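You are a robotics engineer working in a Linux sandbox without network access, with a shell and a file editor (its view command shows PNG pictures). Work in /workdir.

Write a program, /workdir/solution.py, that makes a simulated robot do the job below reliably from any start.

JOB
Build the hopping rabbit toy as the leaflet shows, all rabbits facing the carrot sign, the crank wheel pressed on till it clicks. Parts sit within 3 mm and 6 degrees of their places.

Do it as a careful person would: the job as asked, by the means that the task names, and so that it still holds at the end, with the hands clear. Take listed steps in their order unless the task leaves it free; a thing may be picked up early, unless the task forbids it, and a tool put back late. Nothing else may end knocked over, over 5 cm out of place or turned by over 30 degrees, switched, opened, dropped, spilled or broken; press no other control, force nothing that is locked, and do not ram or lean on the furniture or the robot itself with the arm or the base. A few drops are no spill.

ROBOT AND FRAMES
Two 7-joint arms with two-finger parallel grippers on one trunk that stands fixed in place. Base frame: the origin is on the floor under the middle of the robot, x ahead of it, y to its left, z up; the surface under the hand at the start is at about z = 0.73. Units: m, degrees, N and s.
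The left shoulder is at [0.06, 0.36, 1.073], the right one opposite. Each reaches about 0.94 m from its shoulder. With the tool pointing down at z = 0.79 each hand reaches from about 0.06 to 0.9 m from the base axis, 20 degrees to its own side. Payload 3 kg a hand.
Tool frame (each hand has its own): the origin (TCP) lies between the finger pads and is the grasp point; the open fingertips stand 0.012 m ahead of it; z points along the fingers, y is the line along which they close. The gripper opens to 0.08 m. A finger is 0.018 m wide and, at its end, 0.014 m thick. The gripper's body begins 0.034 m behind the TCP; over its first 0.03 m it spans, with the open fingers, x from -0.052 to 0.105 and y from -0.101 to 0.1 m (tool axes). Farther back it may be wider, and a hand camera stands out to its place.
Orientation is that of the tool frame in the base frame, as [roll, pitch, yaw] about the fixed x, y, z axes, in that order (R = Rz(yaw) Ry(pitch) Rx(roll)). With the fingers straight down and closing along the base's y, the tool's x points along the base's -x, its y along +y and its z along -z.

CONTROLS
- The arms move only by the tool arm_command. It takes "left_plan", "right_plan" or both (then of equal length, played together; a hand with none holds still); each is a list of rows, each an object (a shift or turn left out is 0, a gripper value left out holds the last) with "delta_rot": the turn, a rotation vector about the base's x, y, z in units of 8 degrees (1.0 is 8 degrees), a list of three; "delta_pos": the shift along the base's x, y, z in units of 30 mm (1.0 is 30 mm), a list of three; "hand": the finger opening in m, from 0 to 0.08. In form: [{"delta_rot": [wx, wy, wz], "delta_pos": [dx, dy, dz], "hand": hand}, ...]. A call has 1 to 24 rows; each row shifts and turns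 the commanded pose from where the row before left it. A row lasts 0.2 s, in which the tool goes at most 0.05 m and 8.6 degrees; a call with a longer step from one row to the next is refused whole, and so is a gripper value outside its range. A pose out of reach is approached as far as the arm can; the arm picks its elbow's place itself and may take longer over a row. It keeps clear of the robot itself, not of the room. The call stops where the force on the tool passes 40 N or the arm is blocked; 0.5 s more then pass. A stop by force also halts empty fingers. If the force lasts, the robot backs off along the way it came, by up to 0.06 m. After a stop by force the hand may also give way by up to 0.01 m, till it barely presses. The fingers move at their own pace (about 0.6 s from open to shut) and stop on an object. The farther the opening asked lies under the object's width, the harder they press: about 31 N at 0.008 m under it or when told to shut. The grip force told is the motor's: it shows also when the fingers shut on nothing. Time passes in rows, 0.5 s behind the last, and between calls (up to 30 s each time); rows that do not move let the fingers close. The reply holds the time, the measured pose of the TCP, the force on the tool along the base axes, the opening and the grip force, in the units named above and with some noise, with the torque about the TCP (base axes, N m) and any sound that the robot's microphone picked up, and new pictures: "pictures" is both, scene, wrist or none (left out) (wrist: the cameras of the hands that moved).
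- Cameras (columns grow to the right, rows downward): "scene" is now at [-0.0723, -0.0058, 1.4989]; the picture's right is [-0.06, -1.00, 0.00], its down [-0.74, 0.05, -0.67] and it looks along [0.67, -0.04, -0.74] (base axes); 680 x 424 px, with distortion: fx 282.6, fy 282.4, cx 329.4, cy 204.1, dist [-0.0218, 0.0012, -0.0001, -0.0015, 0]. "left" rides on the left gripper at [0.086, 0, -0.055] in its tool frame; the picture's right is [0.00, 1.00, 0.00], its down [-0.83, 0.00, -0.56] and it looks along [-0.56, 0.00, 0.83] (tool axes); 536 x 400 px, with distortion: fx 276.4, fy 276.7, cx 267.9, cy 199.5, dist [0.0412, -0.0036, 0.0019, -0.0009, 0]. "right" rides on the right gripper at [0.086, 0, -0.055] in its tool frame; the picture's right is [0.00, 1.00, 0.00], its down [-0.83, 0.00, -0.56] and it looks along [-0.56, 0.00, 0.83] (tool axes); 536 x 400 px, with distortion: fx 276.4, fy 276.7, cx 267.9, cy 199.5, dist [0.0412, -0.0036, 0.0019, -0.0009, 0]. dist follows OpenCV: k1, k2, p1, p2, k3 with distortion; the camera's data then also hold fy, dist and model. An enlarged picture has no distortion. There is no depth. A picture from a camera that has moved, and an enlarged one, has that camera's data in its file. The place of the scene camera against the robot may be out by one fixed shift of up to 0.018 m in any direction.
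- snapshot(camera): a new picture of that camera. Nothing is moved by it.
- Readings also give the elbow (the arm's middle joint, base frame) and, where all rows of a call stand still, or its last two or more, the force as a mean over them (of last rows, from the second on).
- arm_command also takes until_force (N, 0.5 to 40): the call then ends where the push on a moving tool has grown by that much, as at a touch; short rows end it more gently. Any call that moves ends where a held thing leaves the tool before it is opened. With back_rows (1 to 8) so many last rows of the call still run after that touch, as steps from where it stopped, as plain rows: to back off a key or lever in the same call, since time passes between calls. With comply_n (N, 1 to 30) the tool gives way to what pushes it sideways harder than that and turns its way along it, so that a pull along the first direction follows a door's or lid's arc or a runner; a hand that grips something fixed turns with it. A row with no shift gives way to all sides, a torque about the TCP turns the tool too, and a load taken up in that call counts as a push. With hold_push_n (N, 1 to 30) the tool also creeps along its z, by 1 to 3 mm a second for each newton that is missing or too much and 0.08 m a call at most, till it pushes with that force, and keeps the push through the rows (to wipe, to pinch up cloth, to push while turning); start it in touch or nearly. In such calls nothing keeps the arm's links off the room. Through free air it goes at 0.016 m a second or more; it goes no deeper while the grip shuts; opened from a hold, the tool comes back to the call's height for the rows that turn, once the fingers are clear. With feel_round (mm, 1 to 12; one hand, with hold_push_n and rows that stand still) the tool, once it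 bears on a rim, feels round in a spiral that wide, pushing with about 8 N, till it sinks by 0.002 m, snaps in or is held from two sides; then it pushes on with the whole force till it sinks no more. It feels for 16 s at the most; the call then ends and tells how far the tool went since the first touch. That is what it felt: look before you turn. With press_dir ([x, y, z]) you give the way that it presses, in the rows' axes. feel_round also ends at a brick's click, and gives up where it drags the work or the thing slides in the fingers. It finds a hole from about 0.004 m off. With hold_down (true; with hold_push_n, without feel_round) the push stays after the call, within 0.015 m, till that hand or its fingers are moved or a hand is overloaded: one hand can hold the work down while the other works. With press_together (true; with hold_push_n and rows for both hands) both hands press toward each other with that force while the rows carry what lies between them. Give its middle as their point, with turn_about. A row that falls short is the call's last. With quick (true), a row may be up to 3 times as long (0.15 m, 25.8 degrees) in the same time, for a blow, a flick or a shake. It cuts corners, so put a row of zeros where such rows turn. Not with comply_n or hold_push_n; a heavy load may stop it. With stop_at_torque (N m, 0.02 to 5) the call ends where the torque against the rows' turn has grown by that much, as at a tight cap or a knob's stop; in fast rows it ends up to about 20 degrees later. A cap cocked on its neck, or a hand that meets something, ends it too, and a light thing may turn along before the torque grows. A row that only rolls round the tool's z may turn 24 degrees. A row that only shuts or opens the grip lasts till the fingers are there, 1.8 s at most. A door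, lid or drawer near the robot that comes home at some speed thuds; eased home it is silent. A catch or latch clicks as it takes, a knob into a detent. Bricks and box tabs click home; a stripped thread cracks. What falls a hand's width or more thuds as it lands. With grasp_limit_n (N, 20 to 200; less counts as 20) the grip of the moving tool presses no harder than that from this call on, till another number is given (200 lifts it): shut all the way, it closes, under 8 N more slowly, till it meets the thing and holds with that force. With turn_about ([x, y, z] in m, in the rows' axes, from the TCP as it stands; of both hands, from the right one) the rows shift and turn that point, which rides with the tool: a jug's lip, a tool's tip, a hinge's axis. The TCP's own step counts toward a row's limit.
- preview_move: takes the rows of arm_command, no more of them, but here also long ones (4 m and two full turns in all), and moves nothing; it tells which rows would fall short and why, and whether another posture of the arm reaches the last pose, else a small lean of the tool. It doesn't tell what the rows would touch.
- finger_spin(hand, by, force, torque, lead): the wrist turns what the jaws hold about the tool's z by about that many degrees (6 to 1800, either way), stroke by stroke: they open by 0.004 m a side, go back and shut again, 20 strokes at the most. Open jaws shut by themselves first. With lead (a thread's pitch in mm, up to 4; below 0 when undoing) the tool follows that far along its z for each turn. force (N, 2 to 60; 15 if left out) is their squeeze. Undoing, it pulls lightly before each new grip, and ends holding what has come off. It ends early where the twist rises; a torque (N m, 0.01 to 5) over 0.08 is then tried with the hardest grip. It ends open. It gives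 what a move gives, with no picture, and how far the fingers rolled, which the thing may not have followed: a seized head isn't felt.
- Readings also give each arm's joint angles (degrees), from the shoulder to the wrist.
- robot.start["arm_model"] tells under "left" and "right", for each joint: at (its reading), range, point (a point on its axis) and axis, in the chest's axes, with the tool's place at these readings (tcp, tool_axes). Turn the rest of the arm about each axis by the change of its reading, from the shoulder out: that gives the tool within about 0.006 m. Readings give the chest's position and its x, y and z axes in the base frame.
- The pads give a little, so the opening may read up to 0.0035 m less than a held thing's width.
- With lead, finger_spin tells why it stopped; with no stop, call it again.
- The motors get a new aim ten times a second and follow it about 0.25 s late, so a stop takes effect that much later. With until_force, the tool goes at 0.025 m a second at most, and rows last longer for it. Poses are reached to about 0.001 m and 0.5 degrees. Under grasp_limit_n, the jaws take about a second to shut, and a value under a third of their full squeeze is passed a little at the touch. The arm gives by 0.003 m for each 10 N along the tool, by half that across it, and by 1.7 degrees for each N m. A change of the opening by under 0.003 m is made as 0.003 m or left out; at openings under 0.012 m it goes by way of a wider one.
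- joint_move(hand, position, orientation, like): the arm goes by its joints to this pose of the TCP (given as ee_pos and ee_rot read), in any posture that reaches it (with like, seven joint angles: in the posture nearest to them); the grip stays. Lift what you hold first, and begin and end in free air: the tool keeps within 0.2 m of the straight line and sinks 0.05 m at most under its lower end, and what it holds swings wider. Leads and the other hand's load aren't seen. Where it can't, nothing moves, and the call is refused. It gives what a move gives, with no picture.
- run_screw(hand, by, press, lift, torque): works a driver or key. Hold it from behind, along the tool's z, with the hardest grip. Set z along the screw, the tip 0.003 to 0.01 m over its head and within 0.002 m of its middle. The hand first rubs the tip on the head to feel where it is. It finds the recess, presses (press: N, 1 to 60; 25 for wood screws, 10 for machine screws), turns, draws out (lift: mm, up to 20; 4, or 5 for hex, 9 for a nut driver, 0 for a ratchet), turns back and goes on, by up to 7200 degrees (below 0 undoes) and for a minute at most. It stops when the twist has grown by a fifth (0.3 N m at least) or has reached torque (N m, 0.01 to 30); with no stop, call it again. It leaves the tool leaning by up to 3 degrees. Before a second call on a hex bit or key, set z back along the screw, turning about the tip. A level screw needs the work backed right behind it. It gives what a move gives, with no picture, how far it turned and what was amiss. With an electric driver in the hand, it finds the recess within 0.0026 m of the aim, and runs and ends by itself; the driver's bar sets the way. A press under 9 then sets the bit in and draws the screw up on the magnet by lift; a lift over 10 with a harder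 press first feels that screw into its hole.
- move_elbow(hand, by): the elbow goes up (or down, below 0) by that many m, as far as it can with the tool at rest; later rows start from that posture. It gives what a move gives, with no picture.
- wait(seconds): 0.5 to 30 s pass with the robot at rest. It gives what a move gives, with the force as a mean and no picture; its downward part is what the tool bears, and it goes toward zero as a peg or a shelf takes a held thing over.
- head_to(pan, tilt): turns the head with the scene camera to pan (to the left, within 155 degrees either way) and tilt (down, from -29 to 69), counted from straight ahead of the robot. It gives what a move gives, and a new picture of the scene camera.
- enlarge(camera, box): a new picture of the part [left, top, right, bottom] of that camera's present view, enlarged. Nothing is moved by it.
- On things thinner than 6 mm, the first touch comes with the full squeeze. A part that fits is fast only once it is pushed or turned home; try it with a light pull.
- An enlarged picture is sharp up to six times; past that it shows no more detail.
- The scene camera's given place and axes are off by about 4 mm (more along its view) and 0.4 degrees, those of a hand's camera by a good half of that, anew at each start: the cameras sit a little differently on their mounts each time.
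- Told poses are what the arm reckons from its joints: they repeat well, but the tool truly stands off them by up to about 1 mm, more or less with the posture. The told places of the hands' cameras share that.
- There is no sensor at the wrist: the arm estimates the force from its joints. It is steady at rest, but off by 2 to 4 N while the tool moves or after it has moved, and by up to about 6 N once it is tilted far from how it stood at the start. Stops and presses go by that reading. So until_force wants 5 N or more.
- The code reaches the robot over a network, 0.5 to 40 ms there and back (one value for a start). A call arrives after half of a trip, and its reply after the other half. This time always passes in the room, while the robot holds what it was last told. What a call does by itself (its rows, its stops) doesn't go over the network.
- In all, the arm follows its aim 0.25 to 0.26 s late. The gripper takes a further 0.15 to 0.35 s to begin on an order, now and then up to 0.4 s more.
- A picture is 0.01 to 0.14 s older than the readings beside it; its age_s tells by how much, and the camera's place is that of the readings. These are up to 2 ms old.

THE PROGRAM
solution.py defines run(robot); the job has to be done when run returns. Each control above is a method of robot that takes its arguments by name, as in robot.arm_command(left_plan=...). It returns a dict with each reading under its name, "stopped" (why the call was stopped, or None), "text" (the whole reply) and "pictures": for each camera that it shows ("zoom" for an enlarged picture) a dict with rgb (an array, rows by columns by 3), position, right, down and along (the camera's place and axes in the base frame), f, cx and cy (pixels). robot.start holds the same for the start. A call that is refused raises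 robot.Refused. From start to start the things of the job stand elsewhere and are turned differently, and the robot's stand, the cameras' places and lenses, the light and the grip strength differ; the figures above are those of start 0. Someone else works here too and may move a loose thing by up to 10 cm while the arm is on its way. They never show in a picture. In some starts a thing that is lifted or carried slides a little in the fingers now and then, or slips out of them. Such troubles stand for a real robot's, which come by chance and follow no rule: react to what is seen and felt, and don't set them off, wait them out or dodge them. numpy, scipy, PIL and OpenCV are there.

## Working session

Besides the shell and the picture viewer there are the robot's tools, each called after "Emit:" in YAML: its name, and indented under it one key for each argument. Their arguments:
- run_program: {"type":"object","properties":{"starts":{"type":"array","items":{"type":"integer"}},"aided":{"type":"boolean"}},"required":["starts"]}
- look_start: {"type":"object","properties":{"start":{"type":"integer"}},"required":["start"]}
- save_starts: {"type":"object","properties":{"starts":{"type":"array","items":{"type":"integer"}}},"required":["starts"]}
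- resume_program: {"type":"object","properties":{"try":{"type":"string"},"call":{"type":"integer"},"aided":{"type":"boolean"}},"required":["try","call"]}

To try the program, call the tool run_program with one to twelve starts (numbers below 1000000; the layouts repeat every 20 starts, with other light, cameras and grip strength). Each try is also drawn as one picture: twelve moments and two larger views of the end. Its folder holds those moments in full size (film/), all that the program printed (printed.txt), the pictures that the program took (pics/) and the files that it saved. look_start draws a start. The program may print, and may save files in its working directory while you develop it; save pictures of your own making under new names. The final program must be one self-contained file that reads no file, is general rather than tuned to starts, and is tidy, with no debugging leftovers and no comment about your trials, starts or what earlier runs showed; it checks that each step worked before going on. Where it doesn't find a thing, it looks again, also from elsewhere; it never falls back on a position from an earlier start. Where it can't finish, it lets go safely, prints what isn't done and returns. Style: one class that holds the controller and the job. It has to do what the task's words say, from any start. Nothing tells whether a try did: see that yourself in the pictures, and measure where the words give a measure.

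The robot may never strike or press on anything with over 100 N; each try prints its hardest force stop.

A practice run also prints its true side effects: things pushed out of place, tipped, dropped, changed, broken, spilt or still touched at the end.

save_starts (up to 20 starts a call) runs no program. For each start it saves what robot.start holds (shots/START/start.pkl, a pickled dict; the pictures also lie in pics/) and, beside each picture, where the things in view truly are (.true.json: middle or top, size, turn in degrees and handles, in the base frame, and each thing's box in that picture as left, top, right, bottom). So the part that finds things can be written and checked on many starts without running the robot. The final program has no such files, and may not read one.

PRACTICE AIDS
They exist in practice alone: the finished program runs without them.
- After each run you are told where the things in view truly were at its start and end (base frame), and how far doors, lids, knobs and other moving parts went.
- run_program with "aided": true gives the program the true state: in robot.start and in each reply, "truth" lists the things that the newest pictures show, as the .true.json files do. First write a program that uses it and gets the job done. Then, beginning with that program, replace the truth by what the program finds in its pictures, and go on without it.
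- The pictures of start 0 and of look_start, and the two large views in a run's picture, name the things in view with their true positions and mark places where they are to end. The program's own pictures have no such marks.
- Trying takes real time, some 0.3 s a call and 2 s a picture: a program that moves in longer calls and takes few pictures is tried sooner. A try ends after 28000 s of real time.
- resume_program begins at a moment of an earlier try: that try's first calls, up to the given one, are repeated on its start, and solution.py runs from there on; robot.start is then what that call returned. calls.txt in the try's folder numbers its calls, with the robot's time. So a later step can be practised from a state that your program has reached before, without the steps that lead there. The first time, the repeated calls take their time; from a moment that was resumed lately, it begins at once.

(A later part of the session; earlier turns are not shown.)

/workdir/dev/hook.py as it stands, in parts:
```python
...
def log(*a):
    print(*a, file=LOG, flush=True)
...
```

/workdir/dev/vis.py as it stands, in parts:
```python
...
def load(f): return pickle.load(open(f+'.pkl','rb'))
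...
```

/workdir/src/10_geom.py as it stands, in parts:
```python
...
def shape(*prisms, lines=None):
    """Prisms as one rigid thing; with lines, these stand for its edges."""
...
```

```bash
cd /workdir && dev/lg 025_start1 135 | grep -v 'HELD\|squeeze' | head -100
```

```text
calib left [-0.04 1.29 -3.79 -0.04 -0.01 -0.04] 0.94
calib right [1.72 0.96 -2.91 0.01 0.03 -0.03] 0.96
 head [-0.48 2.39 -0.45 0.13 0.02 0.01]
== right wall call 9 t 2
 grip right wall left lean 5 0
 move c10 t7 r err [-0.4 0.1 0.3] F [1.6, -0.6, -1.6] gap 80.1 
 move c11 t10 l err [0.3 -0.2 0.] F [-0.7, -0.8, 1.3] gap 26.9 
 v005 c13 right wall +0 moved [-0.79 -0.67 -0.42 -0.05 -0.03 -0.16] match (0.95, 201) true [-0.5 -0. 0.]
 move c14 t12 l err [0.3 -0.2 -0.3] F [-1.8, 0.5, -0.6] gap 26.9 
 v006 c16 right wall +0 moved [0.41 -0.06 -0.37 0.02 0.07 0.03] match (0.95, 202) true [-0.1 -0.1 -0.3]
 move c18 t15 l err [-0.2 0.1 0.1] F [-1.2, 0.2, -1.9] gap 4.6 seat [9.35 289.22 20.34 -0. -0. -0.33]
 move c19 t19 l err [-0.8 0.1 -0.2] F [-1.6, 1.0, -0.1] gap 4.6 seat [-0.79 0.17 25.84 0. -0. 0.17]
 v007 c21 plinth +0 moved [-0.86 -0.6 -1.07 0.06 -0.03 -0.02] match (1.0, 251) true [-0.5 -0. -0.6]
 move c22 t20 l err [0.5 0.2 -0.4] F [-1.2, -1.0, -0.3] gap 4.6 seat [0.29 0.14 14.6 -0.1 0.13 0.17]
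 v008 c24 plinth +0 moved [0.13 0.13 0.08 -0.06 -0.02 0.03] match (1.0, 234) true [-0.4 0.1 -0.5]
 move c25 t22 l err [0.1 0.1 -0.1] F [-1.6, -0.7, -0.9] gap 4.6 seat [0.38 -0.02 12.94 -0.04 -0.18 -0.26]
 move c26 t23 l err [-0.1 0. 0.3] F [-2.3, -1.0, 0.1] gap 4.6 seat [0.18 -0.12 7.44 -0.04 -0.18 -0.26]
 PECK right wall True
 move c28 t24 l err [-0.1 -0.2 -0.2] F [-1.5, -0.9, -0.8] gap 4.6 seat [-0.54 -0.18 2.44 0.04 -0.1 -0.3]
 move c29 t25 l err [-0.2 -0.3 1.7] F [-2.2, -0.2, 1.4] gap 4.6 seat [-0.78 -0.28 0.41 0.04 -0. -0.3]
 move c31 t28 l err [-0.2 0.2 -0.] F [-2.1, -0.9, -0.1] gap 20.6 
 v010 c33 right wall +0 moved [0.33 -0. 0.34 -0.16 0.22 0.15] match (0.91, 203) true [-0.6 -0.1 0.2]
== seated right wall [-0.45 -0.28 0.74 -0.12 0.22 -0.15]
== left wall call 33 t 28
 grip left wall left lean 0 0
 move c34 t32 l err [0.6 0.5 0.3] F [-0.3, -0.2, -0.5] gap 26.6 
 v011 c36 left wall +0 moved [-1.07 -0.7 -0.42 -0.06 0.03 -0.11] match (0.94, 200) true [-0.8 -0. 0.1]
 move c37 t34 l err [0.7 0.5 -0.4] F [0.1, 0.1, 0.5] gap 26.6 
 v012 c39 left wall +0 moved [0.12 0.29 -0.08 -0. 0.09 -0.12] match (0.91, 201) true [-0.6 0.2 -0.]
 move c41 t37 l err [1. 0. -0.8] F [-1.6, -0.7, -0.1] gap 4.6 seat [11.72 145.35 20.47 0.1 -0.15 -0.23]
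 move c42 t40 l err [-0.2 0.2 -0.5] F [-0.3, -0.5, -1.6] gap 4.6 seat [-0.1 0. 25.55 -0.1 -0.05 -0.13]
 v013 c44 plinth +1 moved [-0.25 -0.24 0.29 -0.02 -0. 0.01] match (1.0, 236) true [-0.6 -0.1 -0.2]
 move c45 t41 l err [0. 0.5 -0.] F [-1.2, -0.5, -1.1] gap 4.6 seat [-0.35 0.22 14.87 -0.24 0.26 0.23]
 v014 c47 plinth +1 moved [0.17 -0.06 0.15 -0.13 -0.03 -0.08] match (1.0, 238) true [-0.5 -0.1 -0.1]
 move c48 t43 l err [-0.2 0.6 0.3] F [-0.9, -0.1, -1.1] gap 4.6 seat [-0.14 0.53 13.32 0.01 -0.04 -0.02]
 move c49 t44 l err [-0.4 -0.2 -0.2] F [-0.6, 0.1, -1.0] gap 4.6 seat [-0.24 -0.67 14.32 0.01 -0.04 -0.02]
 move c50 t45 l err [-0.7 0.3 0.4] F [-0.9, -0.2, -1.0] gap 4.6 seat [-0.34 0.33 13.42 0.01 -0.04 -0.02]
 move c51 t46 l err [0.2 0.7 -0.5] F [-1.2, -0.2, -1.5] gap 4.6 seat [0.86 0.43 14.02 0.01 -0.04 -0.02]
 move c52 t47 l err [-0.4 -0.2 0.] F [-1.2, -0.1, -1.1] gap 4.6 seat [-0.34 -0.87 13.02 0.01 -0.04 -0.02]
 move c53 t48 l err [-0.5 0.5 -0.1] F [-1.3, -0.3, -1.5] gap 4.6 seat [-0.24 0.53 14.42 0.01 -0.04 -0.02]
 move c54 t48 l err [0.3 -0.2 -0.1] F [-1.4, 0.1, -1.2] gap 4.6 seat [0.76 -0.67 12.92 0.01 -0.04 -0.02]
 move c55 t49 l err [-0.1 -0.2 -0.5] F [-1.8, 0.2, -1.3] gap 4.6 seat [-0.14 -0.07 14.02 0.01 -0.04 -0.02]
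 move c56 t51 l err [-0.3 0. -0.6] F [-0.9, -0.6, -1.1] gap 4.6 seat [-0.49 0.15 6.89 0.01 0.06 -0.02]
 PECK left wall True
 move c58 t52 l err [-0.1 0.1 -0.6] F [-1.5, -0.5, -1.5] gap 4.6 seat [-0.47 0.48 3.03 0.17 -0.25 -0.08]
 move c59 t53 l err [0.3 -0.2 1.4] F [-2.6, -0.7, 1.9] gap 4.6 seat [-0.37 0.19 0.37 0.17 -0.05 -0.08]
 move c61 t56 l err [0.1 0. 0.1] F [-1.2, -0.7, -1.3] gap 20.6 
 v016 c63 left wall +0 moved [-0.05 0.04 0.02 -0.05 0.18 0.15] match (0.88, 204) true [-0.8 0.1 0.1]
== seated left wall [-0.41 0.23 0.39 0.12 0.13 0.07]
== cam shaft call 63 t 56
 grip cam shaft left lean 0 0
 move c64 t61 l err [0.1 0.8 -0.1] F [-1.8, -0.5, -1.1] gap 29.7 
 v017 c65 cam shaft +0 moved [-0.23 0.15 0.51 0.15 0. -0.08] match (0.93, 219) true [0.1 0.5 0.2]
 move c66 t63 l err [0. 0.9 -0.4] F [-0.2, 0.4, 0.5] gap 29.7 
 v018 c68 cam shaft +0 moved [-0.13 0.3 0.13 -0.01 0.07 0.] match (0.87, 476) true [-0. 0.8 0.3]
 move c70 t66 l err [0.1 -0.4 0.3] F [0.8, -0.3, -1.5] gap 6.3 seat [-104.18 1.17 2.99 0.34 0.28 0.04]
 move c71 t69 l err [-0.2 -0.7 0.4] F [-0.6, 0.1, -2.3] gap 6.3 seat [-0.14 -0.86 67.48 -0.16 -0.02 -0.06]
 v019 c73 plinth +2 moved [0.61 0.85 -0.04 0.09 0.18 -0.] match (0.89, 222) true [0.2 0.7 -0.1]
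 move c74 t71 l err [0.6 -0.4 0.1] F [-0.2, 0.7, -0.9] gap 6.3 seat [0.42 -0.49 55.99 0.16 -0.38 -0.15]
 v020 c76 plinth +2 moved [-0.3 -0.15 -0.23 0. 0. -0.] match (0.94, 329) true [-0.1 0.5 -0.3]
 move c77 t72 l err [0. -0.4 0.1] F [-0.2, 1.1, -0.8] gap 6.3 seat [-0.18 -0.47 54.08 0.1 0.09 -0.13]
 move c78 t74 l err [0.2 -0.4 0.] F [-0.6, 1.0, -1.2] gap 6.3 seat [0.04 -0.47 47.88 0.1 -0.01 -0.13]
 PECK cam shaft True
 move c80 t76 l err [0.8 -0.4 -0.3] F [-1.3, 0.2, -1.1] gap 6.3 seat [0.72 -0.46 2.66 0.05 0.02 -0.13]
 move c81 t78 l err [0.8 -0.6 1.2] F [-2.0, 0.3, 2.3] gap 6.3 seat [0.8 -0.65 -0.01 0.15 -0.08 -0.03]
 move c83 t81 l err [0.1 0.1 -0.3] F [-0.2, -1.4, -1.9] gap 24.5 
 v022 c84 cam shaft +0 moved [-0.31 0.09 0.16 0.09 -0.01 -0.12] match (0.95, 181) true [0.4 -0.2 0.]
== seated cam shaft [0.48 -0.56 0.14 0.24 -0.09 -0.16]
== crank wheel call 84 t 81
 grip crank wheel right lean 15 0
 move c85 t85 l err [-0.2 -0.2 -0.4] F [-1.1, -0.2, -1.0] gap 24.5 
 move c86 t90 r err [-0.7 -0.5 0.5] F [0.0, -1.2, -2.0] gap 65.1 
 v023 c88 crank wheel +0 moved [-0.07 -0.26 -0.1 -0.06 0.01 -0.09] match (0.86, 588) true [0.4 0.3 0.4]
 move c89 t93 r err [-0.9 -0.6 -0.4] F [1.2, -1.7, -1.5] gap 65.1 
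 v024 c91 crank wheel +0 moved [-0.18 0.12 -0.22 0.06 0.01 -0.02] match (0.96, 693) true [0.2 0.5 0.2]
 move c93 t97 r err [-0.3 0.3 0.] F [0.0, -0.6, -1.9] gap 42.7 seat [9.39 -77.44 -5.3 -0.38 -0.11 0.27]
 move c94 t99 r err [-0.1 -0.2 0.6] F [-1.0, -1.2, -2.5] gap 42.7 seat [-0.06 -55.18 0.63 0.12 -0.02 -0.3]
 move c95 t104 l err [-0.4 -0.3 0.2] F [-0.2, -0.5, -2.0] gap 15.4 
 v025 c96 plinth +3 moved [0.44 0.33 -0.16 0.14 -0.1 -0.09] match (0.86, 545) true [0.3 0.8 -0.5]
 move c97 t106 l err [-0.1 -0.6 -0.3] F [-0.2, 0.3, -1.7] gap 15.4 
 move c100 t109 r err [-0.3 0.5 0.3] F [0.3, -0.7, -1.8] gap 42.7 seat [-0.25 -20.51 0.31 0.2 0.17 -0.26]
 v027 c102 right wall +0 moved [1.01 -0.02 0.55 -0.15 -0.21 0.16] match (0.95, 641) true [0.7 0.7 0.6]
 v027 c102 cam shaft +0 moved [0.15 -0.06 0. -0. -0. 0.08] match (0.91, 255) true [0.9 -0. 0.9]
 move c103 t112 r err [-0.4 0.5 0.2] F [0.3, -2.2, -0.8] gap 42.7 seat [-0.44 -4.55 0.42 0.2 0.18 0.16]
 move c104 t113 r err [-0.7 -0.5 0.1] F [0.6, -2.0, -1.3] gap 42.7 seat [-0.75 -0.55 0.28 0.1 0.18 0.16]
 move c106 t116 r err [0. 0.3 -0.4] F [0.7, -1.4, -2.3] gap 59.8 
 move c108 t120 r err [0.2 -1.2 -0.1] F [0.7, -4.5, -1.9] gap 0.0 
 !! call 113 arm_command None snap []
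 move c115 t131 l err [0. 1. -0.7] F [-1.7, -0.4, -2.0] gap 15.4 
 move c116 t134 r err [0.1 0.4 0.1] F [1.5, 0.2, -1.4] gap 59.8 
 v028 c118 crank wheel +0 moved [0.1 1.02 -0.18 -0.55 -2.22 -0.18] match (0.92, 579) true [-0.2 1.1 0.1]
== seated crank wheel [-0.66 0.46 0.1 -0.45 -2.05 -0.02]
== deck call 118 t 134
 grip deck left lean 0 0
 move c119 t139 r err [-1.5 -0.3 -0.4] F [0.7, -0.5, -0.7] gap 59.8 
 move c120 t143 l err [-0.6 0.8 -0.7] F [0.3, -1.1, -0.5] gap 80.1 
 v029 c121 deck +0 moved [-0.6 0.31 -0.46 0.06 -0. -0.07] match (1.0, 251) true [-0.2 0.8 0.]
 move c122 t145 l err [0. -0. -0.7] F [-1.0, -0.6, -0.6] gap 80.1 
 v030 c123 deck +0 moved [0.45 -0.03 0.05 -0.01 0.01 -0.] match (0.98, 255) true [0.2 0.8 0.1]
 move c125 t148 l err [-1.3 1.3 -10.8] F [3.3, -2.5, -22.8] gap 57.7 seat [-183.95 0.85 -72.96 -0.19 1.29 0.23]
```

```bash
cd /workdir && dev/lg 025_start12 150 | tail -42
```

```text
 PECK white rabbit True
 move c321 t373 l err [-0. 0.2 -0.2] F [0.4, 0.4, -0.3] gap 4.8 seat [0.35 0.72 3.22 0.49 0.24 0.07]
 move c322 t374 l err [0.3 -0. -0.1] F [0.1, 0.6, -0.3] gap 4.8 seat [0.54 0.53 0.63 0.49 0.34 0.05]
 move c324 t377 l err [-0.7 0.1 -0.3] F [0.0, 0.0, -0.4] gap 20.8 
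 v078 c326 white rabbit +0 moved [-0.45 -0.03 -0.82 0.05 -0.11 0.02] match (0.78, 192) true [-0.4 0.6 0.4]
== seated white rabbit [0.09 0.5 -0.19 0.54 0.23 0.07]
== carrot sign call 326 t 377
 grip carrot sign right lean 30 0
 move c327 t382 l err [-0.8 -0.7 -0.5] F [0.2, 0.7, -0.6] gap 20.8 
 move c328 t387 r err [-0.7 -0.5 -0.3] F [-1.1, -0.9, 0.8] gap 27.2 
 v079 c330 carrot sign +0 moved [-0.04 -0.46 -1.22 0. 0.04 0.17] match (0.78, 172) true [0. 0.3 -0.5]
 move c331 t389 r err [-0.2 -0.5 -0.2] F [-1.0, -0.8, 0.0] gap 27.2 
 v080 c333 carrot sign +0 moved [0.4 0.44 -0.44 -0.02 -0.03 -0.07] match (0.79, 176) true [0.4 0.8 -1.]
 !! call 334 arm_command stopped in row 1 (right hand): the force on the tool passed its limit at 40 N (the readings are from after the stop); the com
 move c335 t392 r err [1.3 0. 1.4] F [-0.2, -0.5, 0.1] gap 4.8 seat [13.06 -209.83 -68.52 0.38 -0.82 0.37]
 move c336 t396 r err [-0.3 0.2 0.3] F [-0.2, -0.8, 0.9] gap 4.8 seat [-0.31 -0.12 28.28 -0.31 -0.39 0.21]
 v081 c338 carrot sign +0 HELD moved [0.16 -1.71 -0.04 -0.84 -0.14 0.01] match (0.8, 120) true [0.5 3.3 -2.1]
 v081 c338 deck +3 moved [-1.01 -1.82 0.32 0.25 -0.29 0.11] match (0.94, 460) true [-0.3 -0.7 -0.2]
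 move c339 t398 r err [-0.6 -0.4 0.2] F [-0.2, 0.0, 1.7] gap 4.8 seat [-0.56 -0.56 17.18 -0.21 -0.24 0.13]
 v082 c341 carrot sign +0 HELD moved [-0.22 -1.32 0.46 -0.09 0.36 0.03] match (0.87, 131) true [0. 2.6 -1.7]
 v082 c341 deck +3 moved [0.09 0.09 0.13 0.05 -0.17 0.01] match (0.92, 431) true [-0.3 -0.6 -0.1]
 move c342 t399 r err [-0.7 0.1 -0.4] F [0.1, -0.6, 1.2] gap 4.8 seat [-0.59 0.27 14.59 0.15 -0.22 0.15]
 move c343 t400 r err [-0.4 -0.7 -0.1] F [-0.9, -0.1, -0.2] gap 4.8 seat [0.1 -0.73 16.4 0.15 -0.22 0.05]
 move c344 t401 r err [-0.6 0.1 -0.] F [-1.2, -0.2, -0.2] gap 4.8 seat [-0.19 0.67 14.99 0.15 -0.22 0.15]
 move c345 t402 r err [-0.3 -0.6 -0.] F [-0.9, 0.0, -0.7] gap 4.8 seat [0.2 -0.52 16.5 0.15 -0.22 0.15]
 move c346 t403 r err [-0.2 -0. -0.5] F [-0.2, 0.0, 0.8] gap 4.8 seat [0.03 0.47 14.5 0.15 -0.13 0.1]
 move c347 t404 r err [-0.4 0.1 1.9] F [-1.6, -0.1, 4.0] gap 4.8 seat [-0.08 0.56 11.4 0.15 -0.22 0.15]
 v083 c348 carrot sign +0 HELD moved [-0.04 -0.55 0.15 -0.28 0.13 0.02] match (0.87, 60) true [0.5 1.4 -1.7]
 move c349 t406 r err [-0.5 0.4 0.2] F [-0.7, 0.4, -0.9] gap 4.8 seat [-0.24 0.32 15.34 -0.13 -0.09 0.16]
 PECK carrot sign False
 v084 c351 carrot sign +0 HELD moved [0.08 -1.99 -0.88 -1. -0.09 -0.15] match (0.83, 132) true [0.4 0.4 -1.8]
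 v084 c351 deck +3 moved [-0.11 0.02 0.02 -0.01 -0.05 -0.] match (0.92, 437) true [-0.4 -0.6 -0.1]
 move c352 t407 r err [0.1 -0.1 0.1] F [-1.2, 0.7, -0.4] gap 4.8 seat [0.09 -0.21 15.1 -0.13 -0.04 -0.03]
 move c353 t409 r err [0.3 -0.2 1.7] F [-1.9, -0.1, 4.2] gap 4.8 seat [0.31 -0.32 10.6 -0.13 -0.04 -0.03]
 v085 c354 carrot sign +0 HELD moved [-0.01 -0.23 0.14 -0.13 0.02 -0.03] match (0.9, 63) true [-0.2 -0. -1.5]
 PECK carrot sign True
 move c355 t410 r err [0.7 -0.4 9.1] F [-3.5, 0.1, 14.7] gap 4.8 seat [0.85 -0.75 10.45 -0.26 -0.19 -0.06]
 move c356 t412 r err [1.6 -0.7 20.4] F [-7.1, 0.0, 34.2] gap 4.8 seat [2.04 -0.96 9.75 -0.15 -0.52 -0.17]
 move c358 t416 r err [-1.1 0.3 -22.2] F [-2.1, 0.9, -0.4] gap 20.8 
 v086 c360 carrot sign +0 moved [-1.91 0.24 0.05 -0.12 0.68 -0.22] match (0.72, 176) true [-0.3 -5.2 -2.5]
== seated carrot sign [0.13 -0.71 9.78 -0.27 0.16 -0.4]
 move c361 t420 r err [-0.9 0.8 0.1] F [0.8, 0.7, 0.9] gap 20.8 
```

```bash
cd /workdir && dev/lg 025_start1 135 | grep -v 'squeeze' | grep -A14 'move c125'; ls runs/025_start1 | grep 'm03[0-3]\|m04[5-6]'; for s in 2 5 11 12 19; do dev/lg 025_start$s 135 | grep -A8 '== deck' | grep 'gap 5[78].*seat' | head -1; done; cat dev/vv.py dev/cat.py
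```

```text
 move c125 t148 l err [-1.3 1.3 -10.8] F [3.3, -2.5, -22.8] gap 57.7 seat [-183.95 0.85 -72.96 -0.19 1.29 0.23]
 move c126 t151 l err [1.6 -0.9 10.8] F [-1.8, 0.2, 0.6] gap 57.4 seat [1.77 -0.81 38.21 -1.88 -1.41 -0.05]
 v031 c127 deck +0 HELD moved [-0.07 -0.19 0.04 0.16 0.41 -0.17] match (0.99, 244) true [-0.1 0.8 -0.3]
 head [-0.59 2.12 0.28 0.09 0.02 -0.01]
 v032 c128 plinth +0 moved [-4.02 1.92 -0. -0. -0. 0.03] match (0.99, 155) true [0.3 0.8 -0.5]
 v032 c128 left wall +0 moved [-0.01 0.09 0. -0.05 0. -0.01] match (0.79, 89) true [0.5 0.8 -0.4]
 v032 c128 right wall +0 moved [0.01 -0.09 0.02 0.12 0.01 -0.01] match (0.91, 96) true [0.1 0.5 -0.6]
 tabs [0.19 -0.32]
 move c129 t154 l err [-0.1 -0.4 -0.5] F [-0.1, 1.2, -0.8] gap 57.4 seat [0.16 -0.16 19.86 -1.72 -0.5 0.24]
 move c130 t155 l err [-0.7 -0.8 -0.5] F [-0.2, 1.3, -1.1] gap 57.4 seat [-0.24 -0.15 21.36 -1.72 -0.5 0.24]
 move c131 t156 l err [-0.9 -1.2 -0.2] F [-0.4, 0.9, -1.3] gap 57.4 seat [0.06 -0.26 20.16 -1.72 -0.5 0.24]
 move c132 t157 l err [-0.1 -0.3 -0.6] F [-0.5, 0.9, -1.7] gap 57.4 seat [1.06 1.05 21.25 -1.72 -0.5 0.24]
 move c133 t158 l err [-0.7 -1. -0.2] F [-0.2, 0.6, -1.2] gap 57.4 seat [-0.04 -0.36 20.16 -1.72 -0.5 0.24]
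 move c134 t159 l err [-0.3 -1. -0.3] F [0.1, 1.0, -1.8] gap 57.4 seat [0.76 0.08 21.86 -2.22 -0.1 0.33]
 move c135 t160 l err [-0.3 -0.8 -0.2] F [0.0, 0.6, -1.8] gap 57.4 seat [0.51 0.39 20.4 -2.12 -0.2 0.23]
m030_deck.jpg
m031_deck.jpg
m032_left_wall.jpg
m032_plinth.jpg
m032_right_wall.jpg
m033_deck.jpg
m045_left_guide.jpg
m046_left_guide.jpg
 move c124 t150 l err [-0.3 0.4 -0.2] F [1.4, -1.2, -2.2] gap 57.3 seat [-181.92 1.71 -62.37 0.3 0.13 0.34]
 move c134 t156 l err [-0.2 1.3 -10.] F [5.7, -2.8, -23.0] gap 57.9 seat [-183.14 1.95 -70.96 0.01 1.28 -0.06]
 move c118 t141 l err [-1.5 0.7 -11.] F [9.1, -2.2, -24.2] gap 57.8 seat [-184.52 1.89 -71.02 -0.2 1.53 -0.2]
 move c158 t196 r err [0.1 0.6 -0.6] F [-0.4, -1.0, 0.2] gap 57.6 seat [-181.74 -1.46 -61.05 0.62 -0.18 0.39]
 move c133 t157 l err [0.2 1.3 -8.7] F [10.3, -4.5, -24.4] gap 57.9 seat [-181.67 2.81 -69.35 -0.22 1.26 -0.39]
# vv.py run k[:i] ... -> writes raw views as jpgs and tiles them
import sys,pickle,cv2,numpy as np
P=[]
for a in sys.argv[3:]:
    k,_,sel=a.partition(':'); d=pickle.load(open('/workdir/runs/%s/v%03d.pkl'%(sys.argv[2],int(k)),'rb'))
    for i in (range(len(d['views'])) if not sel else map(int,sel)):
        p=cv2.resize(d['views'][i][0][::-1,::-1,::-1],(536,400)); cv2.putText(p,'v%s.%d'%(k,i),(5,15),0,0.5,(0,255,255),1); P.append(p)
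cols=int(sys.argv[1])
while len(P)%cols: P.append(P[0]*0)
cv2.imwrite('/workdir/pics/t.png',np.vstack([np.hstack(P[i:i+cols]) for i in range(0,len(P),cols)]))
import sys,cv2,numpy as np
# cat.py cols files... : tiles all 536x400 panes of the files into pics/t.png
cols=int(sys.argv[1]); P=[]
for f in sys.argv[2:]:
    f,_,sel=f.partition(':'); im=cv2.imread(f); n=max(1,im.shape[1]//536)
    for i in (range(n) if not sel else [int(c) for c in sel]):
        p=cv2.resize(im[:,i*536:(i+1)*536] if im.shape[0]<=400 else im,(536,400)); cv2.putText(p,'/'.join(f.split('/')[-2:])[4:-4],(5,15),0,0.5,(0,255,255),1); P.append(p)
while len(P)%cols: P.append(P[0]*0)
cv2.imwrite('/workdir/pics/t.png',np.vstack([np.hstack(P[i:i+cols]) for i in range(0,len(P),cols)]))
```

```bash
cd /workdir && ls runs/025_start1/film | head -20; python - <<'E'
import pickle,cv2,numpy as np
P=[]
for run,k,i in (('025_start1',30,0),('025_start2',50,0)):
    d=pickle.load(open('runs/%s/v%03d.pkl'%(run,k),'rb')); P.append(cv2.resize(d['views'][i][0][::-1,::-1,::-1],(804,600)))
cv2.imwrite('pics/t.png',np.hstack(P))
E
```

```text
00_0s.png
01_19s.png
02_32s.png
03_48s.png
04_66s.png
05_85s.png
06_97s.png
07_118s.png
08_139s.png
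09_163s.png
10_182s.png
11_208s.png
```

View /workdir/pics/t.png

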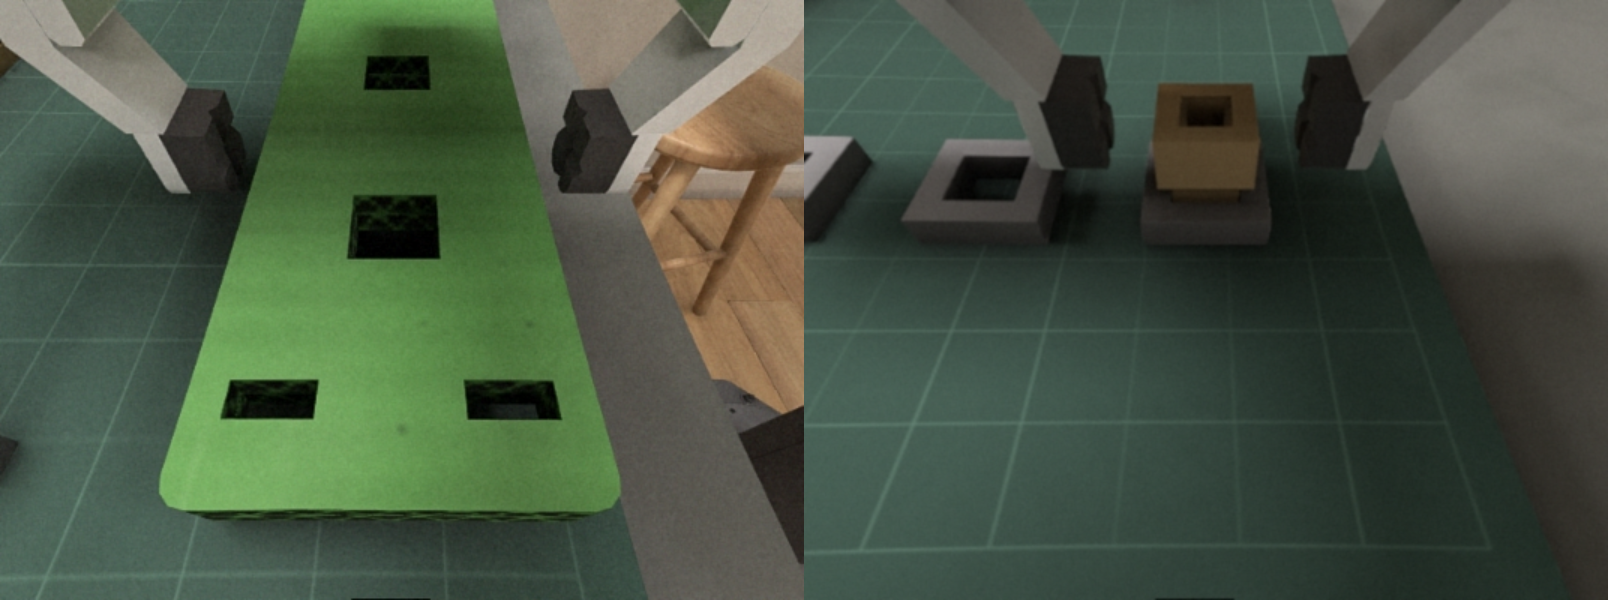

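```bash
cd /workdir && python - <<'E'
import pickle,cv2,numpy as np
a=cv2.imread('runs/025_start1/film/11_208s.png'); print(a.shape)
d=pickle.load(open('runs/025_start2/v052.pkl','rb')); b=d['views'][0][0][::-1,::-1,::-1]
import glob
fs=sorted(glob.glob('runs/025_start2/film/*')); c=cv2.imread(fs[5])
cv2.imwrite('pics/t.png',np.hstack([cv2.resize(x,(int(x.shape[1]*560/x.shape[0]),560)) for x in (a,c)]))
E
```

```text
(400, 640, 3)
```

View /workdir/pics/t.png

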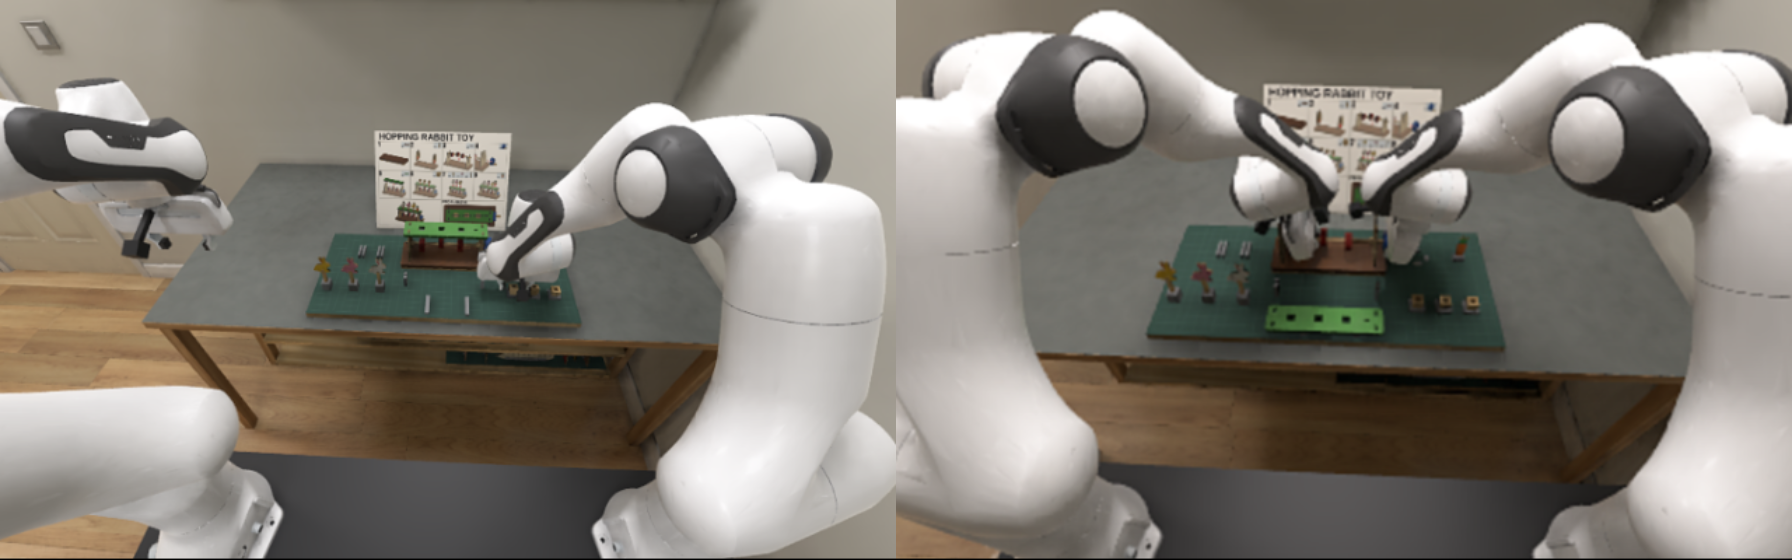

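```bash
cd /workdir && cat > dev/stats.py <<'E'
import re,sys,glob,numpy as np,collections
np.set_printoptions(precision=2,suppress=True,linewidth=200)
S=collections.defaultdict(list)
for pat in sys.argv[1:]:
  for f in sorted(glob.glob('/workdir/runs/%s/log.txt'%pat)):
    seen=collections.Counter()
    for l in open(f):
        m=re.match(r'\s+v(\d+) c(\d+) (.*?) \+(\d+) (HELD)? ?moved \[(.*?)\] match (None|\((.*?), (\d+)\)) true (None|\[(.*?)\])',l)
        if l.startswith('== ') and 'call' in l: cur=l[3:].split(' call')[0]; seen.clear()
        if not m: continue
        key=(cur.split()[-1] if cur!='crank wheel' else 'crank', m[3].split()[-1], m[5] or ''); seen[key]+=1
        mv=np.array(m[6].split(),float); tr=np.array(m[11].split(),float) if m[11] else np.full(3,np.nan)
        S[key+(min(seen[key],3),)].append(np.r_[mv,float(m[8] or 0),tr])
for k,v in S.items():
    v=np.array(v); print('%-28s n%3d'%(' '.join(map(str,k)),len(v)),'mv max',np.abs(v[:,:6]).max(0).round(1),'match %.2f/%.2f'%(v[:,6].min(),v[:,6].mean()),'true',np.nanmean(v[:,7:],0).round(1),'+-',np.nanstd(v[:,7:],0).round(1))
E
python dev/stats.py '025*' 2>/dev/null | sed 's/  */ /g; s/\[ /[/g; s/ \]/]/g'
```

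```text
wall wall 1 n 12 mv max [1.6 2. 1.1 0.1 0.1 0.2] match 0.87/0.91 true [-0.8 0.2 0.1] +- [0.3 0.4 0.3]
wall wall 2 n 12 mv max [0.8 0.3 0.7 0.1 0.1 0.1] match 0.85/0.92 true [-0.2 0.2 -0.3] +- [0.4 0.3 0.4]
wall wall HELD 1 n 12 mv max [0.9 0.2 1.2 0.2 1. 0.2] match 0.91/0.93 true [-0.3 0. -0.7] +- [0.4 0.5 0.6]
wall plinth 1 n 12 mv max [1.4 1.9 1.2 0.2 0.1 0.3] match 0.96/0.99 true [-0.8 0.2 -0.4] +- [0.4 0.4 0.3]
wall wall HELD 2 n 12 mv max [0.3 0.1 0.3 0. 0.2 0.1] match 0.84/0.92 true [-0.1 0.1 -0.8] +- [0.3 0.4 0.5]
wall plinth 2 n 12 mv max [0.4 0.3 0.3 0.1 0.1 0.1] match 0.99/1.00 true [-0.6 0.2 -0.3] +- [0.4 0.4 0.4]
wall wall HELD 3 n 15 mv max [1.5 0.2 0.7 0.2 1. 0.1] match 0.83/0.88 true [-0.2 0.1 -0.8] +- [0.4 0.6 0.6]
wall wall 3 n 15 mv max [0.3 0.6 0.5 0.5 0.4 0.2] match 0.83/0.89 true [-0.6 0.2 -0.1] +- [0.3 0.5 0.4]
shaft shaft 1 n 6 mv max [0.6 1.7 0.5 0.3 0. 0.3] match 0.84/0.89 true [0. 0.5 0.2] +- [0.3 0.5 0.3]
shaft shaft 2 n 6 mv max [0.3 0.3 0.3 0.1 0.1 0.] match 0.84/0.87 true [-0. 0.5 0.3] +- [0.1 0.5 0.3]
shaft shaft HELD 1 n 6 mv max [0.1 0.6 0.3 0.6 0.3 0.1] match 0.82/0.85 true [0.3 0.4 -0.1] +- [0.4 0.5 0.4]
shaft plinth 1 n 6 mv max [0.8 0.8 0.7 0.4 0.2 0.2] match 0.83/0.88 true [0.2 0.6 -0.2] +- [0.2 0.5 0.3]
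shaft shaft HELD 2 n 6 mv max [0.1 0. 0.2 0.2 0.3 0.1] match 0.83/0.86 true [0. 0.3 -0.1] +- [0.3 0.5 0.4]
shaft plinth 2 n 6 mv max [0.3 0.2 0.6 0.1 0. 0.1] match 0.87/0.90 true [0.1 0.5 -0.2] +- [0.2 0.6 0.3]
shaft shaft HELD 3 n 6 mv max [0.1 0.4 0.4 0.1 0.1 0.1] match 0.78/0.83 true [0.1 0.5 -0.3] +- [0.2 0.5 0.3]
shaft shaft 3 n 6 mv max [0.3 0.4 0.2 0.2 0.1 0.1] match 0.84/0.90 true [0.1 0.3 0.] +- [0.4 0.6 0.4]
crank wheel 1 n 6 mv max [0.6 0.9 0.7 0.1 0. 0.1] match 0.83/0.85 true [0.2 0.6 0.3] +- [0.4 0.7 0.4]
crank wheel 2 n 6 mv max [0.5 0.1 0.4 0.1 0. 0.1] match 0.94/0.95 true [0.2 0.6 0.2] +- [0.2 0.7 0.2]
crank plinth 1 n 6 mv max [0.4 1. 1. 0.4 0.2 0.1] match 0.80/0.85 true [0.2 0.8 -0.5] +- [0.4 0.2 0.4]
crank wheel HELD 1 n 6 mv max [0.1 0.8 0.5 0.3 0.1 0.1] match 0.92/0.95 true [0.1 0.8 0.8] +- [0.3 0.3 0.5]
crank wall 1 n 6 mv max [1. 1.3 1.3 0.2 0.3 0.4] match 0.93/0.95 true [0.3 0.8 0.6] +- [0.5 0.4 0.4]
crank shaft 1 n 6 mv max [0.8 0.9 0. 0. 0. 0.2] match 0.80/0.87 true [0.1 0.6 0.8] +- [0.5 0.5 0.3]
crank wheel 3 n 6 mv max [0.8 1.1 1.4 0.6 4.2 0.2] match 0.88/0.90 true [-0. 0.7 0.3] +- [0.2 0.7 0.3]
deck deck 1 n 6 mv max [0.6 1.4 0.9 0.2 0. 0.2] match 0.93/0.97 true [-0. 0.6 0.2] +- [0.2 0.6 0.2]
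deck deck 2 n 6 mv max [0.4 0.5 0.3 0.1 0.1 0.1] match 0.96/0.97 true [0. 0.7 0.] +- [0.2 0.7 0.3]
deck deck HELD 1 n 6 mv max [0.1 0.8 3.4 0.5 0.4 0.2] match 0.95/0.97 true [-0.1 0.5 -0.] +- [0.1 0.7 0.4]
deck plinth 1 n 6 mv max [4.2 1.9 0. 0. 0. 0.3] match 0.98/0.99 true [0.5 0.7 -0.5] +- [0.7 0.6 0.4]
deck wall 1 n 6 mv max [0. 0.2 0. 0.4 0. 0.] match 0.78/0.85 true [0.6 0.7 -0.5] +- [0.7 0.8 0.4]
deck wall 2 n 6 mv max [0. 0.2 0. 0.2 0. 0.] match 0.85/0.90 true [0.5 0.5 -0.4] +- [0.4 0.6 0.5]
deck deck HELD 2 n 6 mv max [0. 0.5 3.8 4.1 0.2 0.] match 0.91/0.96 true [0.2 0.4 0.1] +- [0.2 0.8 0.5]
deck plinth 2 n 6 mv max [0.3 0.3 0. 0. 0. 0.2] match 0.98/0.99 true [0.7 0.7 -0.5] +- [0.8 0.7 0.4]
deck wall 3 n 30 mv max [0. 0.2 0. 0.4 0. 0.] match 0.72/0.89 true [0.5 0.7 -0.5] +- [0.7 0.5 0.4]
deck deck HELD 3 n 15 mv max [0. 0. 0. 0. 0.1 0.] match 0.91/0.96 true [0. 0.5 0.1] +- [0.3 0.5 0.4]
deck plinth 3 n 9 mv max [0.5 0.3 0. 0. 0. 0.] match 0.98/0.99 true [0.8 0.7 -0.5] +- [0.7 0.4 0.3]
deck deck 3 n 6 mv max [0.4 0.5 0.2 0. 0.3 0.1] match 0.96/0.98 true [-0.3 0.4 0.2] +- [0.3 0.7 0.3]
guide guide 1 n 14 mv max [4.6 1.9 0.6 0.1 0.2 0.3] match 0.00/0.88 true [-0.1 -0.1 0.8] +- [1.7 0.4 0.4]
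guide guide 2 n 13 mv max [0.3 0.2 0.6 0.1 0.1 0.] match 0.00/0.90 true [-0.5 -0.1 0.6] +- [1. 0.4 0.3]
wall plinth 3 n 2 mv max [0.4 1.3 0.5 0.1 0.1 0.1] match 1.00/1.00 true [-0.6 0. -0.] +- [0.2 0.2 0.2]
guide guide HELD 1 n 12 mv max [0.5 0.1 1.8 0.2 0.5 0.2] match 0.73/0.81 true [-1. -0. 0.7] +- [0.4 0.6 0.5]
guide deck 1 n 12 mv max [1. 1.9 0.9 0.2 0.3 0.3] match 0.94/0.95 true [-0.6 -0.2 0.2] +- [0.4 0.8 0.5]
guide guide HELD 2 n 12 mv max [0.2 0. 0.2 0. 0.2 0.1] match 0.77/0.84 true [-0.9 -0. 0.7] +- [0.4 0.5 0.5]
guide deck 2 n 12 mv max [0.3 0.3 0.3 0.1 0.2 0.1] match 0.89/0.94 true [-0.5 -0.2 0.2] +- [0.5 0.7 0.5]
guide guide HELD 3 n 12 mv max [0.5 0. 0.2 0.1 0.4 0.] match 0.86/0.94 true [-1. 0. 0.8] +- [0.3 0.6 0.4]
guide guide 3 n 12 mv max [0.7 0.8 0.5 0.2 0.4 0.4] match 0.95/0.97 true [-0.9 0.1 0.7] +- [0.3 0.5 0.4]
rabbit rabbit 1 n 12 mv max [3.3 2.9 1.6 0. 0.2 0.5] match 0.79/0.85 true [-0.1 0.6 -0.2] +- [0.3 0.5 0.4]
rabbit rabbit 2 n 12 mv max [0.3 0.5 0.4 0.1 0.1 0.2] match 0.84/0.88 true [-0.2 0.5 -0.3] +- [0.3 0.6 0.3]
rabbit rabbit HELD 1 n 12 mv max [0.2 1.8 0.9 1.4 0.2 0.4] match 0.85/0.88 true [-0.2 1. -0.5] +- [0.2 0.4 0.8]
rabbit deck 1 n 12 mv max [0.6 2.8 0.8 0.4 0.5 0.5] match 0.82/0.93 true [-0.3 0.5 -0.3] +- [0.2 0.5 0.5]
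rabbit rabbit HELD 2 n 12 mv max [0. 1.6 0.2 1.1 0. 0.2] match 0.83/0.85 true [-0.2 0.6 -0.3] +- [0.3 0.4 0.9]
rabbit deck 2 n 12 mv max [0.2 0.3 0.5 0.1 0.4 0.1] match 0.81/0.94 true [-0.3 0.4 -0.4] +- [0.3 0.5 0.5]
rabbit rabbit HELD 3 n 12 mv max [0.1 1. 0.8 0.8 0.1 0.2] match 0.76/0.83 true [-0.3 0.8 -0.4] +- [0.4 0.5 0.7]
rabbit rabbit 3 n 12 mv max [0.7 0.5 1.8 0.6 0.8 0.3] match 0.76/0.82 true [-0.3 1.1 0.4] +- [0.3 0.6 0.6]
sign sign 1 n 4 mv max [3. 1. 1.2 0. 0.1 0.3] match 0.78/0.82 true [0. 0.4 0.1] +- [0.2 0.6 0.5]
sign sign 2 n 4 mv max [0.4 0.5 0.9 0. 0.1 0.1] match 0.75/0.81 true [0.1 0.8 -0.5] +- [0.4 0.7 0.4]
sign sign HELD 1 n 4 mv max [0.2 1.7 0.9 0.8 0.1 0.1] match 0.80/0.86 true [0.2 1.8 -0.9] +- [0.3 1.3 0.8]
sign deck 1 n 4 mv max [1. 2.1 0.7 0.4 0.3 0.2] match 0.85/0.91 true [-0.2 -0.6 0.1] +- [0.3 0.5 0.4]
sign sign HELD 2 n 4 mv max [0.2 1.3 0.5 0.5 0.4 0.] match 0.84/0.86 true [-0.2 1.6 -0.8] +- [0.1 1.1 0.7]
sign deck 2 n 4 mv max [0.3 0.2 0.2 0.1 0.2 0.] match 0.85/0.90 true [-0. -0.5 0.2] +- [0.3 0.5 0.5]
sign sign HELD 3 n 6 mv max [0.1 2. 0.9 1. 0.1 0.2] match 0.79/0.87 true [0.2 1.2 -1.2] +- [0.2 1. 0.7]
sign deck 3 n 1 mv max [0.1 0. 0. 0. 0. 0.] match 0.92/0.92 true [-0.4 -0.6 -0.1] +- [0. 0. 0.]
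sign sign 3 n 4 mv max [1.9 0.4 0.5 0.3 0.7 0.2] match 0.72/0.81 true [0. -0.7 -1.5] +- [0.3 2.6 0.8]
```

```bash
cd /workdir && R=runs/025_start12; python dev/cat.py 4 $R/m079_carrot_sign.jpg:1 $R/m080_carrot_sign.jpg:1 $R/m081_carrot_sign.jpg $R/m084_carrot_sign.jpg:1 $R/m085_carrot_sign.jpg $R/m086_carrot_sign.jpg; cat dev/pfit.py dev/m4.py | head -70
```

```text
exec(open('dev/vis.py').read())
def epts(thing,pose,view,others,spacing=4.0):
    eye = view.camera[:3, 3]
    sight = unit(carry(inverse(pose), eye) - thing.ends.mean(1))
    facing = np.einsum("efk,ek->ef", thing.normals, sight); front = facing >= 0
    drawn = np.nonzero((front[:, 0] != front[:, 1]) | (thing.sharp & (facing.min(1) >= 0)))[0]
    ends = thing.ends[drawn]
    pixels, depth = project(view, carry(pose, ends))
    length = np.linalg.norm(pixels[:, 1] - pixels[:, 0], axis=1) * (depth.max(1) > 10)
    total = np.r_[0, np.cumsum(np.minimum(length, 4000))]
    marks = np.arange(spacing / 2, total[-1], spacing)
    edge = np.searchsorted(total, marks) - 1
    part = (marks - total[edge]) / np.diff(total)[edge]
    run = ends[edge, 1] - ends[edge, 0]
    points = ends[edge, 0] + run * part[:, None]
    pixels, depth = project(view, carry(pose, points))
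    keep = in_frame(view, pixels, 4) & (depth > 20)
    keep[keep] = in_sight(carry(pose, points[keep]), eye, [(thing, pose), *others, *view.scene])
    tangent = unit(project(view, carry(pose, points[keep] + 0.05 * unit(run[keep])))[0] - pixels[keep])
    return points[keep], tangent[:, ::-1] * [1, -1], drawn[edge[keep]], part[keep]
def pfit(make,p0,sig,groups,spans=(3,2,1.2,0.8,0.5,0.5),verbose=True):
    """make(p,tag)->shape ; groups: list of dict(pose, spread, views=[(view,tag)], others)"""
    names=list(p0); p=np.array([p0[k] for k in names],float); pp=p.copy(); s=np.array([sig.get(k,2.0) for k in names]); n=len(p)
    for g in groups: g['prior']=g['pose'].copy()
    N=n+6*len(groups)
    for span in spans:
        J=[];PL=[];ST=[];RE=[]; cache={}
        for gi,g in enumerate(groups):
            for view,tag in g['views']:
                if tag not in cache:
                    th=make(dict(zip(names,p)),tag); cache[tag]=th,[(make(dict(zip(names,p+0.01*np.eye(n)[k])),tag).ends-th.ends)/0.01 for k in range(n)]
                th,D=cache[tag]
                pts,nor,e,part=epts(th,g['pose'],view,g.get('others',()))
                if not len(pts): continue
                pix,dep=project(view,carry(g['pose'],pts)); reach=float(np.clip(span*view.focal[0]/np.median(dep),2,40))
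                pl,st=edges_near(view,pix,nor,reach); sl=pixel_slopes(view,g['pose'],pts,nor)
                j=np.zeros((len(pts),N)); j[:,n+6*gi:n+6*gi+6]=sl
                for k in range(n): j[:,k]=((D[k][e,0]*(1-part[:,None])+D[k][e,1]*part[:,None])*sl[:,:3]).sum(1)
                J.append(j);PL.append(pl);ST.append(st);RE.append(np.full(len(pts),reach))
        J,PL,ST,RE=map(np.concatenate,(J,PL,ST,RE)); trust=ST/(ST+6)
        K=np.diag(np.r_[s,np.concatenate([g['spread'] for g in groups])]**-2.0)
        away=np.r_[p-pp,np.concatenate([offset(g['pose'],g['prior']) for g in groups])]; ch=np.zeros(N)
        for share in np.geomspace(0.8,0.15,12):
            sc=np.maximum(RE*share,0.6)[:,None]; miss=PL-(J@ch)[:,None]; w=trust/(1+(miss/sc)**2)**2; c=np.arange(len(miss)),w.argmax(1)
            W=J.T*w[c]/(sc[:,0]**2); H=W@J+K; ch=np.linalg.solve(H,W@PL[c]-K@away)
        p+=ch[:n]
        for gi,g in enumerate(groups): g['pose']=g['pose']@step(ch[n+6*gi:n+6*gi+6])
    miss=abs(PL-(J@ch)[:,None]); sd=np.sqrt(np.diag(np.linalg.inv(H)))
    if verbose:
        print('match',((miss<1.2)&(ST>0)).any(1).mean().round(3),len(miss)); print({k:(round(float(v),2),round(float(e),2)) for k,v,e in zip(names,p,sd)})
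        for g in groups: print('  ',offset(g['pose'],g['prior']))
    return dict(zip(names,p))
exec(open('dev/pfit.py').read())
def group(run,ks,name,spread=(2,3,2,.3,1,.3),hide=True):
    ds=[loadv('runs/%s/v%03d'%(run,k)) for k in ks]; d=ds[-1]
    return dict(pose=d['at'][name].copy(),spread=np.array(spread,float),views=[(v,0) for e in ds for v in e['v']],others=[(HOLDERS,d['mat'])]+[(PARTS[n].shape,p) for n,p in d['at'].items() if n!=name],d=d)
def crank(p,tag):
    R=p['R'];T=p['T'];c=p['c'];e=p['e']
    return shape(prism(circle(R,sides=48),-T+e,-e,ALONG_Y),prism(circle(R,sides=48),-e,0,ALONG_Y,holes=[circle(p['h'])],taper=(1,1-c/R)),prism(circle(R,sides=48),-T,-T+e,ALONG_Y,taper=(1-c/R,1)),prism(circle(5,0,-14),-38.5,-T,ALONG_Y))
def shaft(p,tag):
    r=p['r'];R=p['R'];C=p['C'];w=p['w'];e=p['e']
    return shape(prism(circle(r),p['y0'],p['y1'],ALONG_Y,taper=(p['t0']/r,1)),prism(circle(r),p['y1'],p['y2'],ALONG_Y),prism(circle(r),p['y2'],p['y3'],ALONG_Y,taper=(1,p['t1']/r)),
      prism(circle(R),p['a'],p['b'],ALONG_Y),prism(circle(R),p['b'],p['c'],ALONG_Y,taper=(1,p['t']/R)),prism(circle(R),-p['b'],-p['a'],ALONG_Y),prism(circle(R),-p['c'],-p['b'],ALONG_Y,taper=(p['t']/R,1)),
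      *[prism(circle(C,-x*e/7,z*e/7),y-w,y+w,ALONG_Y) for y,(x,z) in zip((p['k0'],p['k1'],p['k2']),CAM_CENTRES)])
if __name__=='__main__':
    G=[group(r,(20,21),'crank wheel') for r in ('015_start0','016_start0','017_start0','018_start0','021_start0','021_start3')]
    p=pfit(crank,dict(R=21.7,T=17,c=.8,e=.8,h=4.75),dict(c=.3,e=.3,h=.3),G,spans=(1.5,.8,.5,.3,.3))
    ims=[draw(v,[(crank(p,0),G[4]['pose'])],1) for v,_ in G[4]['views'][1::2]]+[draw(G[0]['views'][3][0],[(crank(p,0),G[0]['pose'])],1)]
    G=[group(r,(15,16),'cam shaft') for r in ('013_start0','021_start0','021_start3')]+[group(r,ks,'cam shaft') for r,ks in (('018_start0',(22,23)),('018_start0',(24,25)),('021_start0',(23,24)),('021_start3',(23,24)),('015_start0',(24,25)),('015_start0',(22,23)))]
    for g in G[3:]: g['views']=[(v._replace(scene=list(v.scene)+[(CRANK,g['d']['at']['crank wheel'])]),t) for v,t in g['views']]
```

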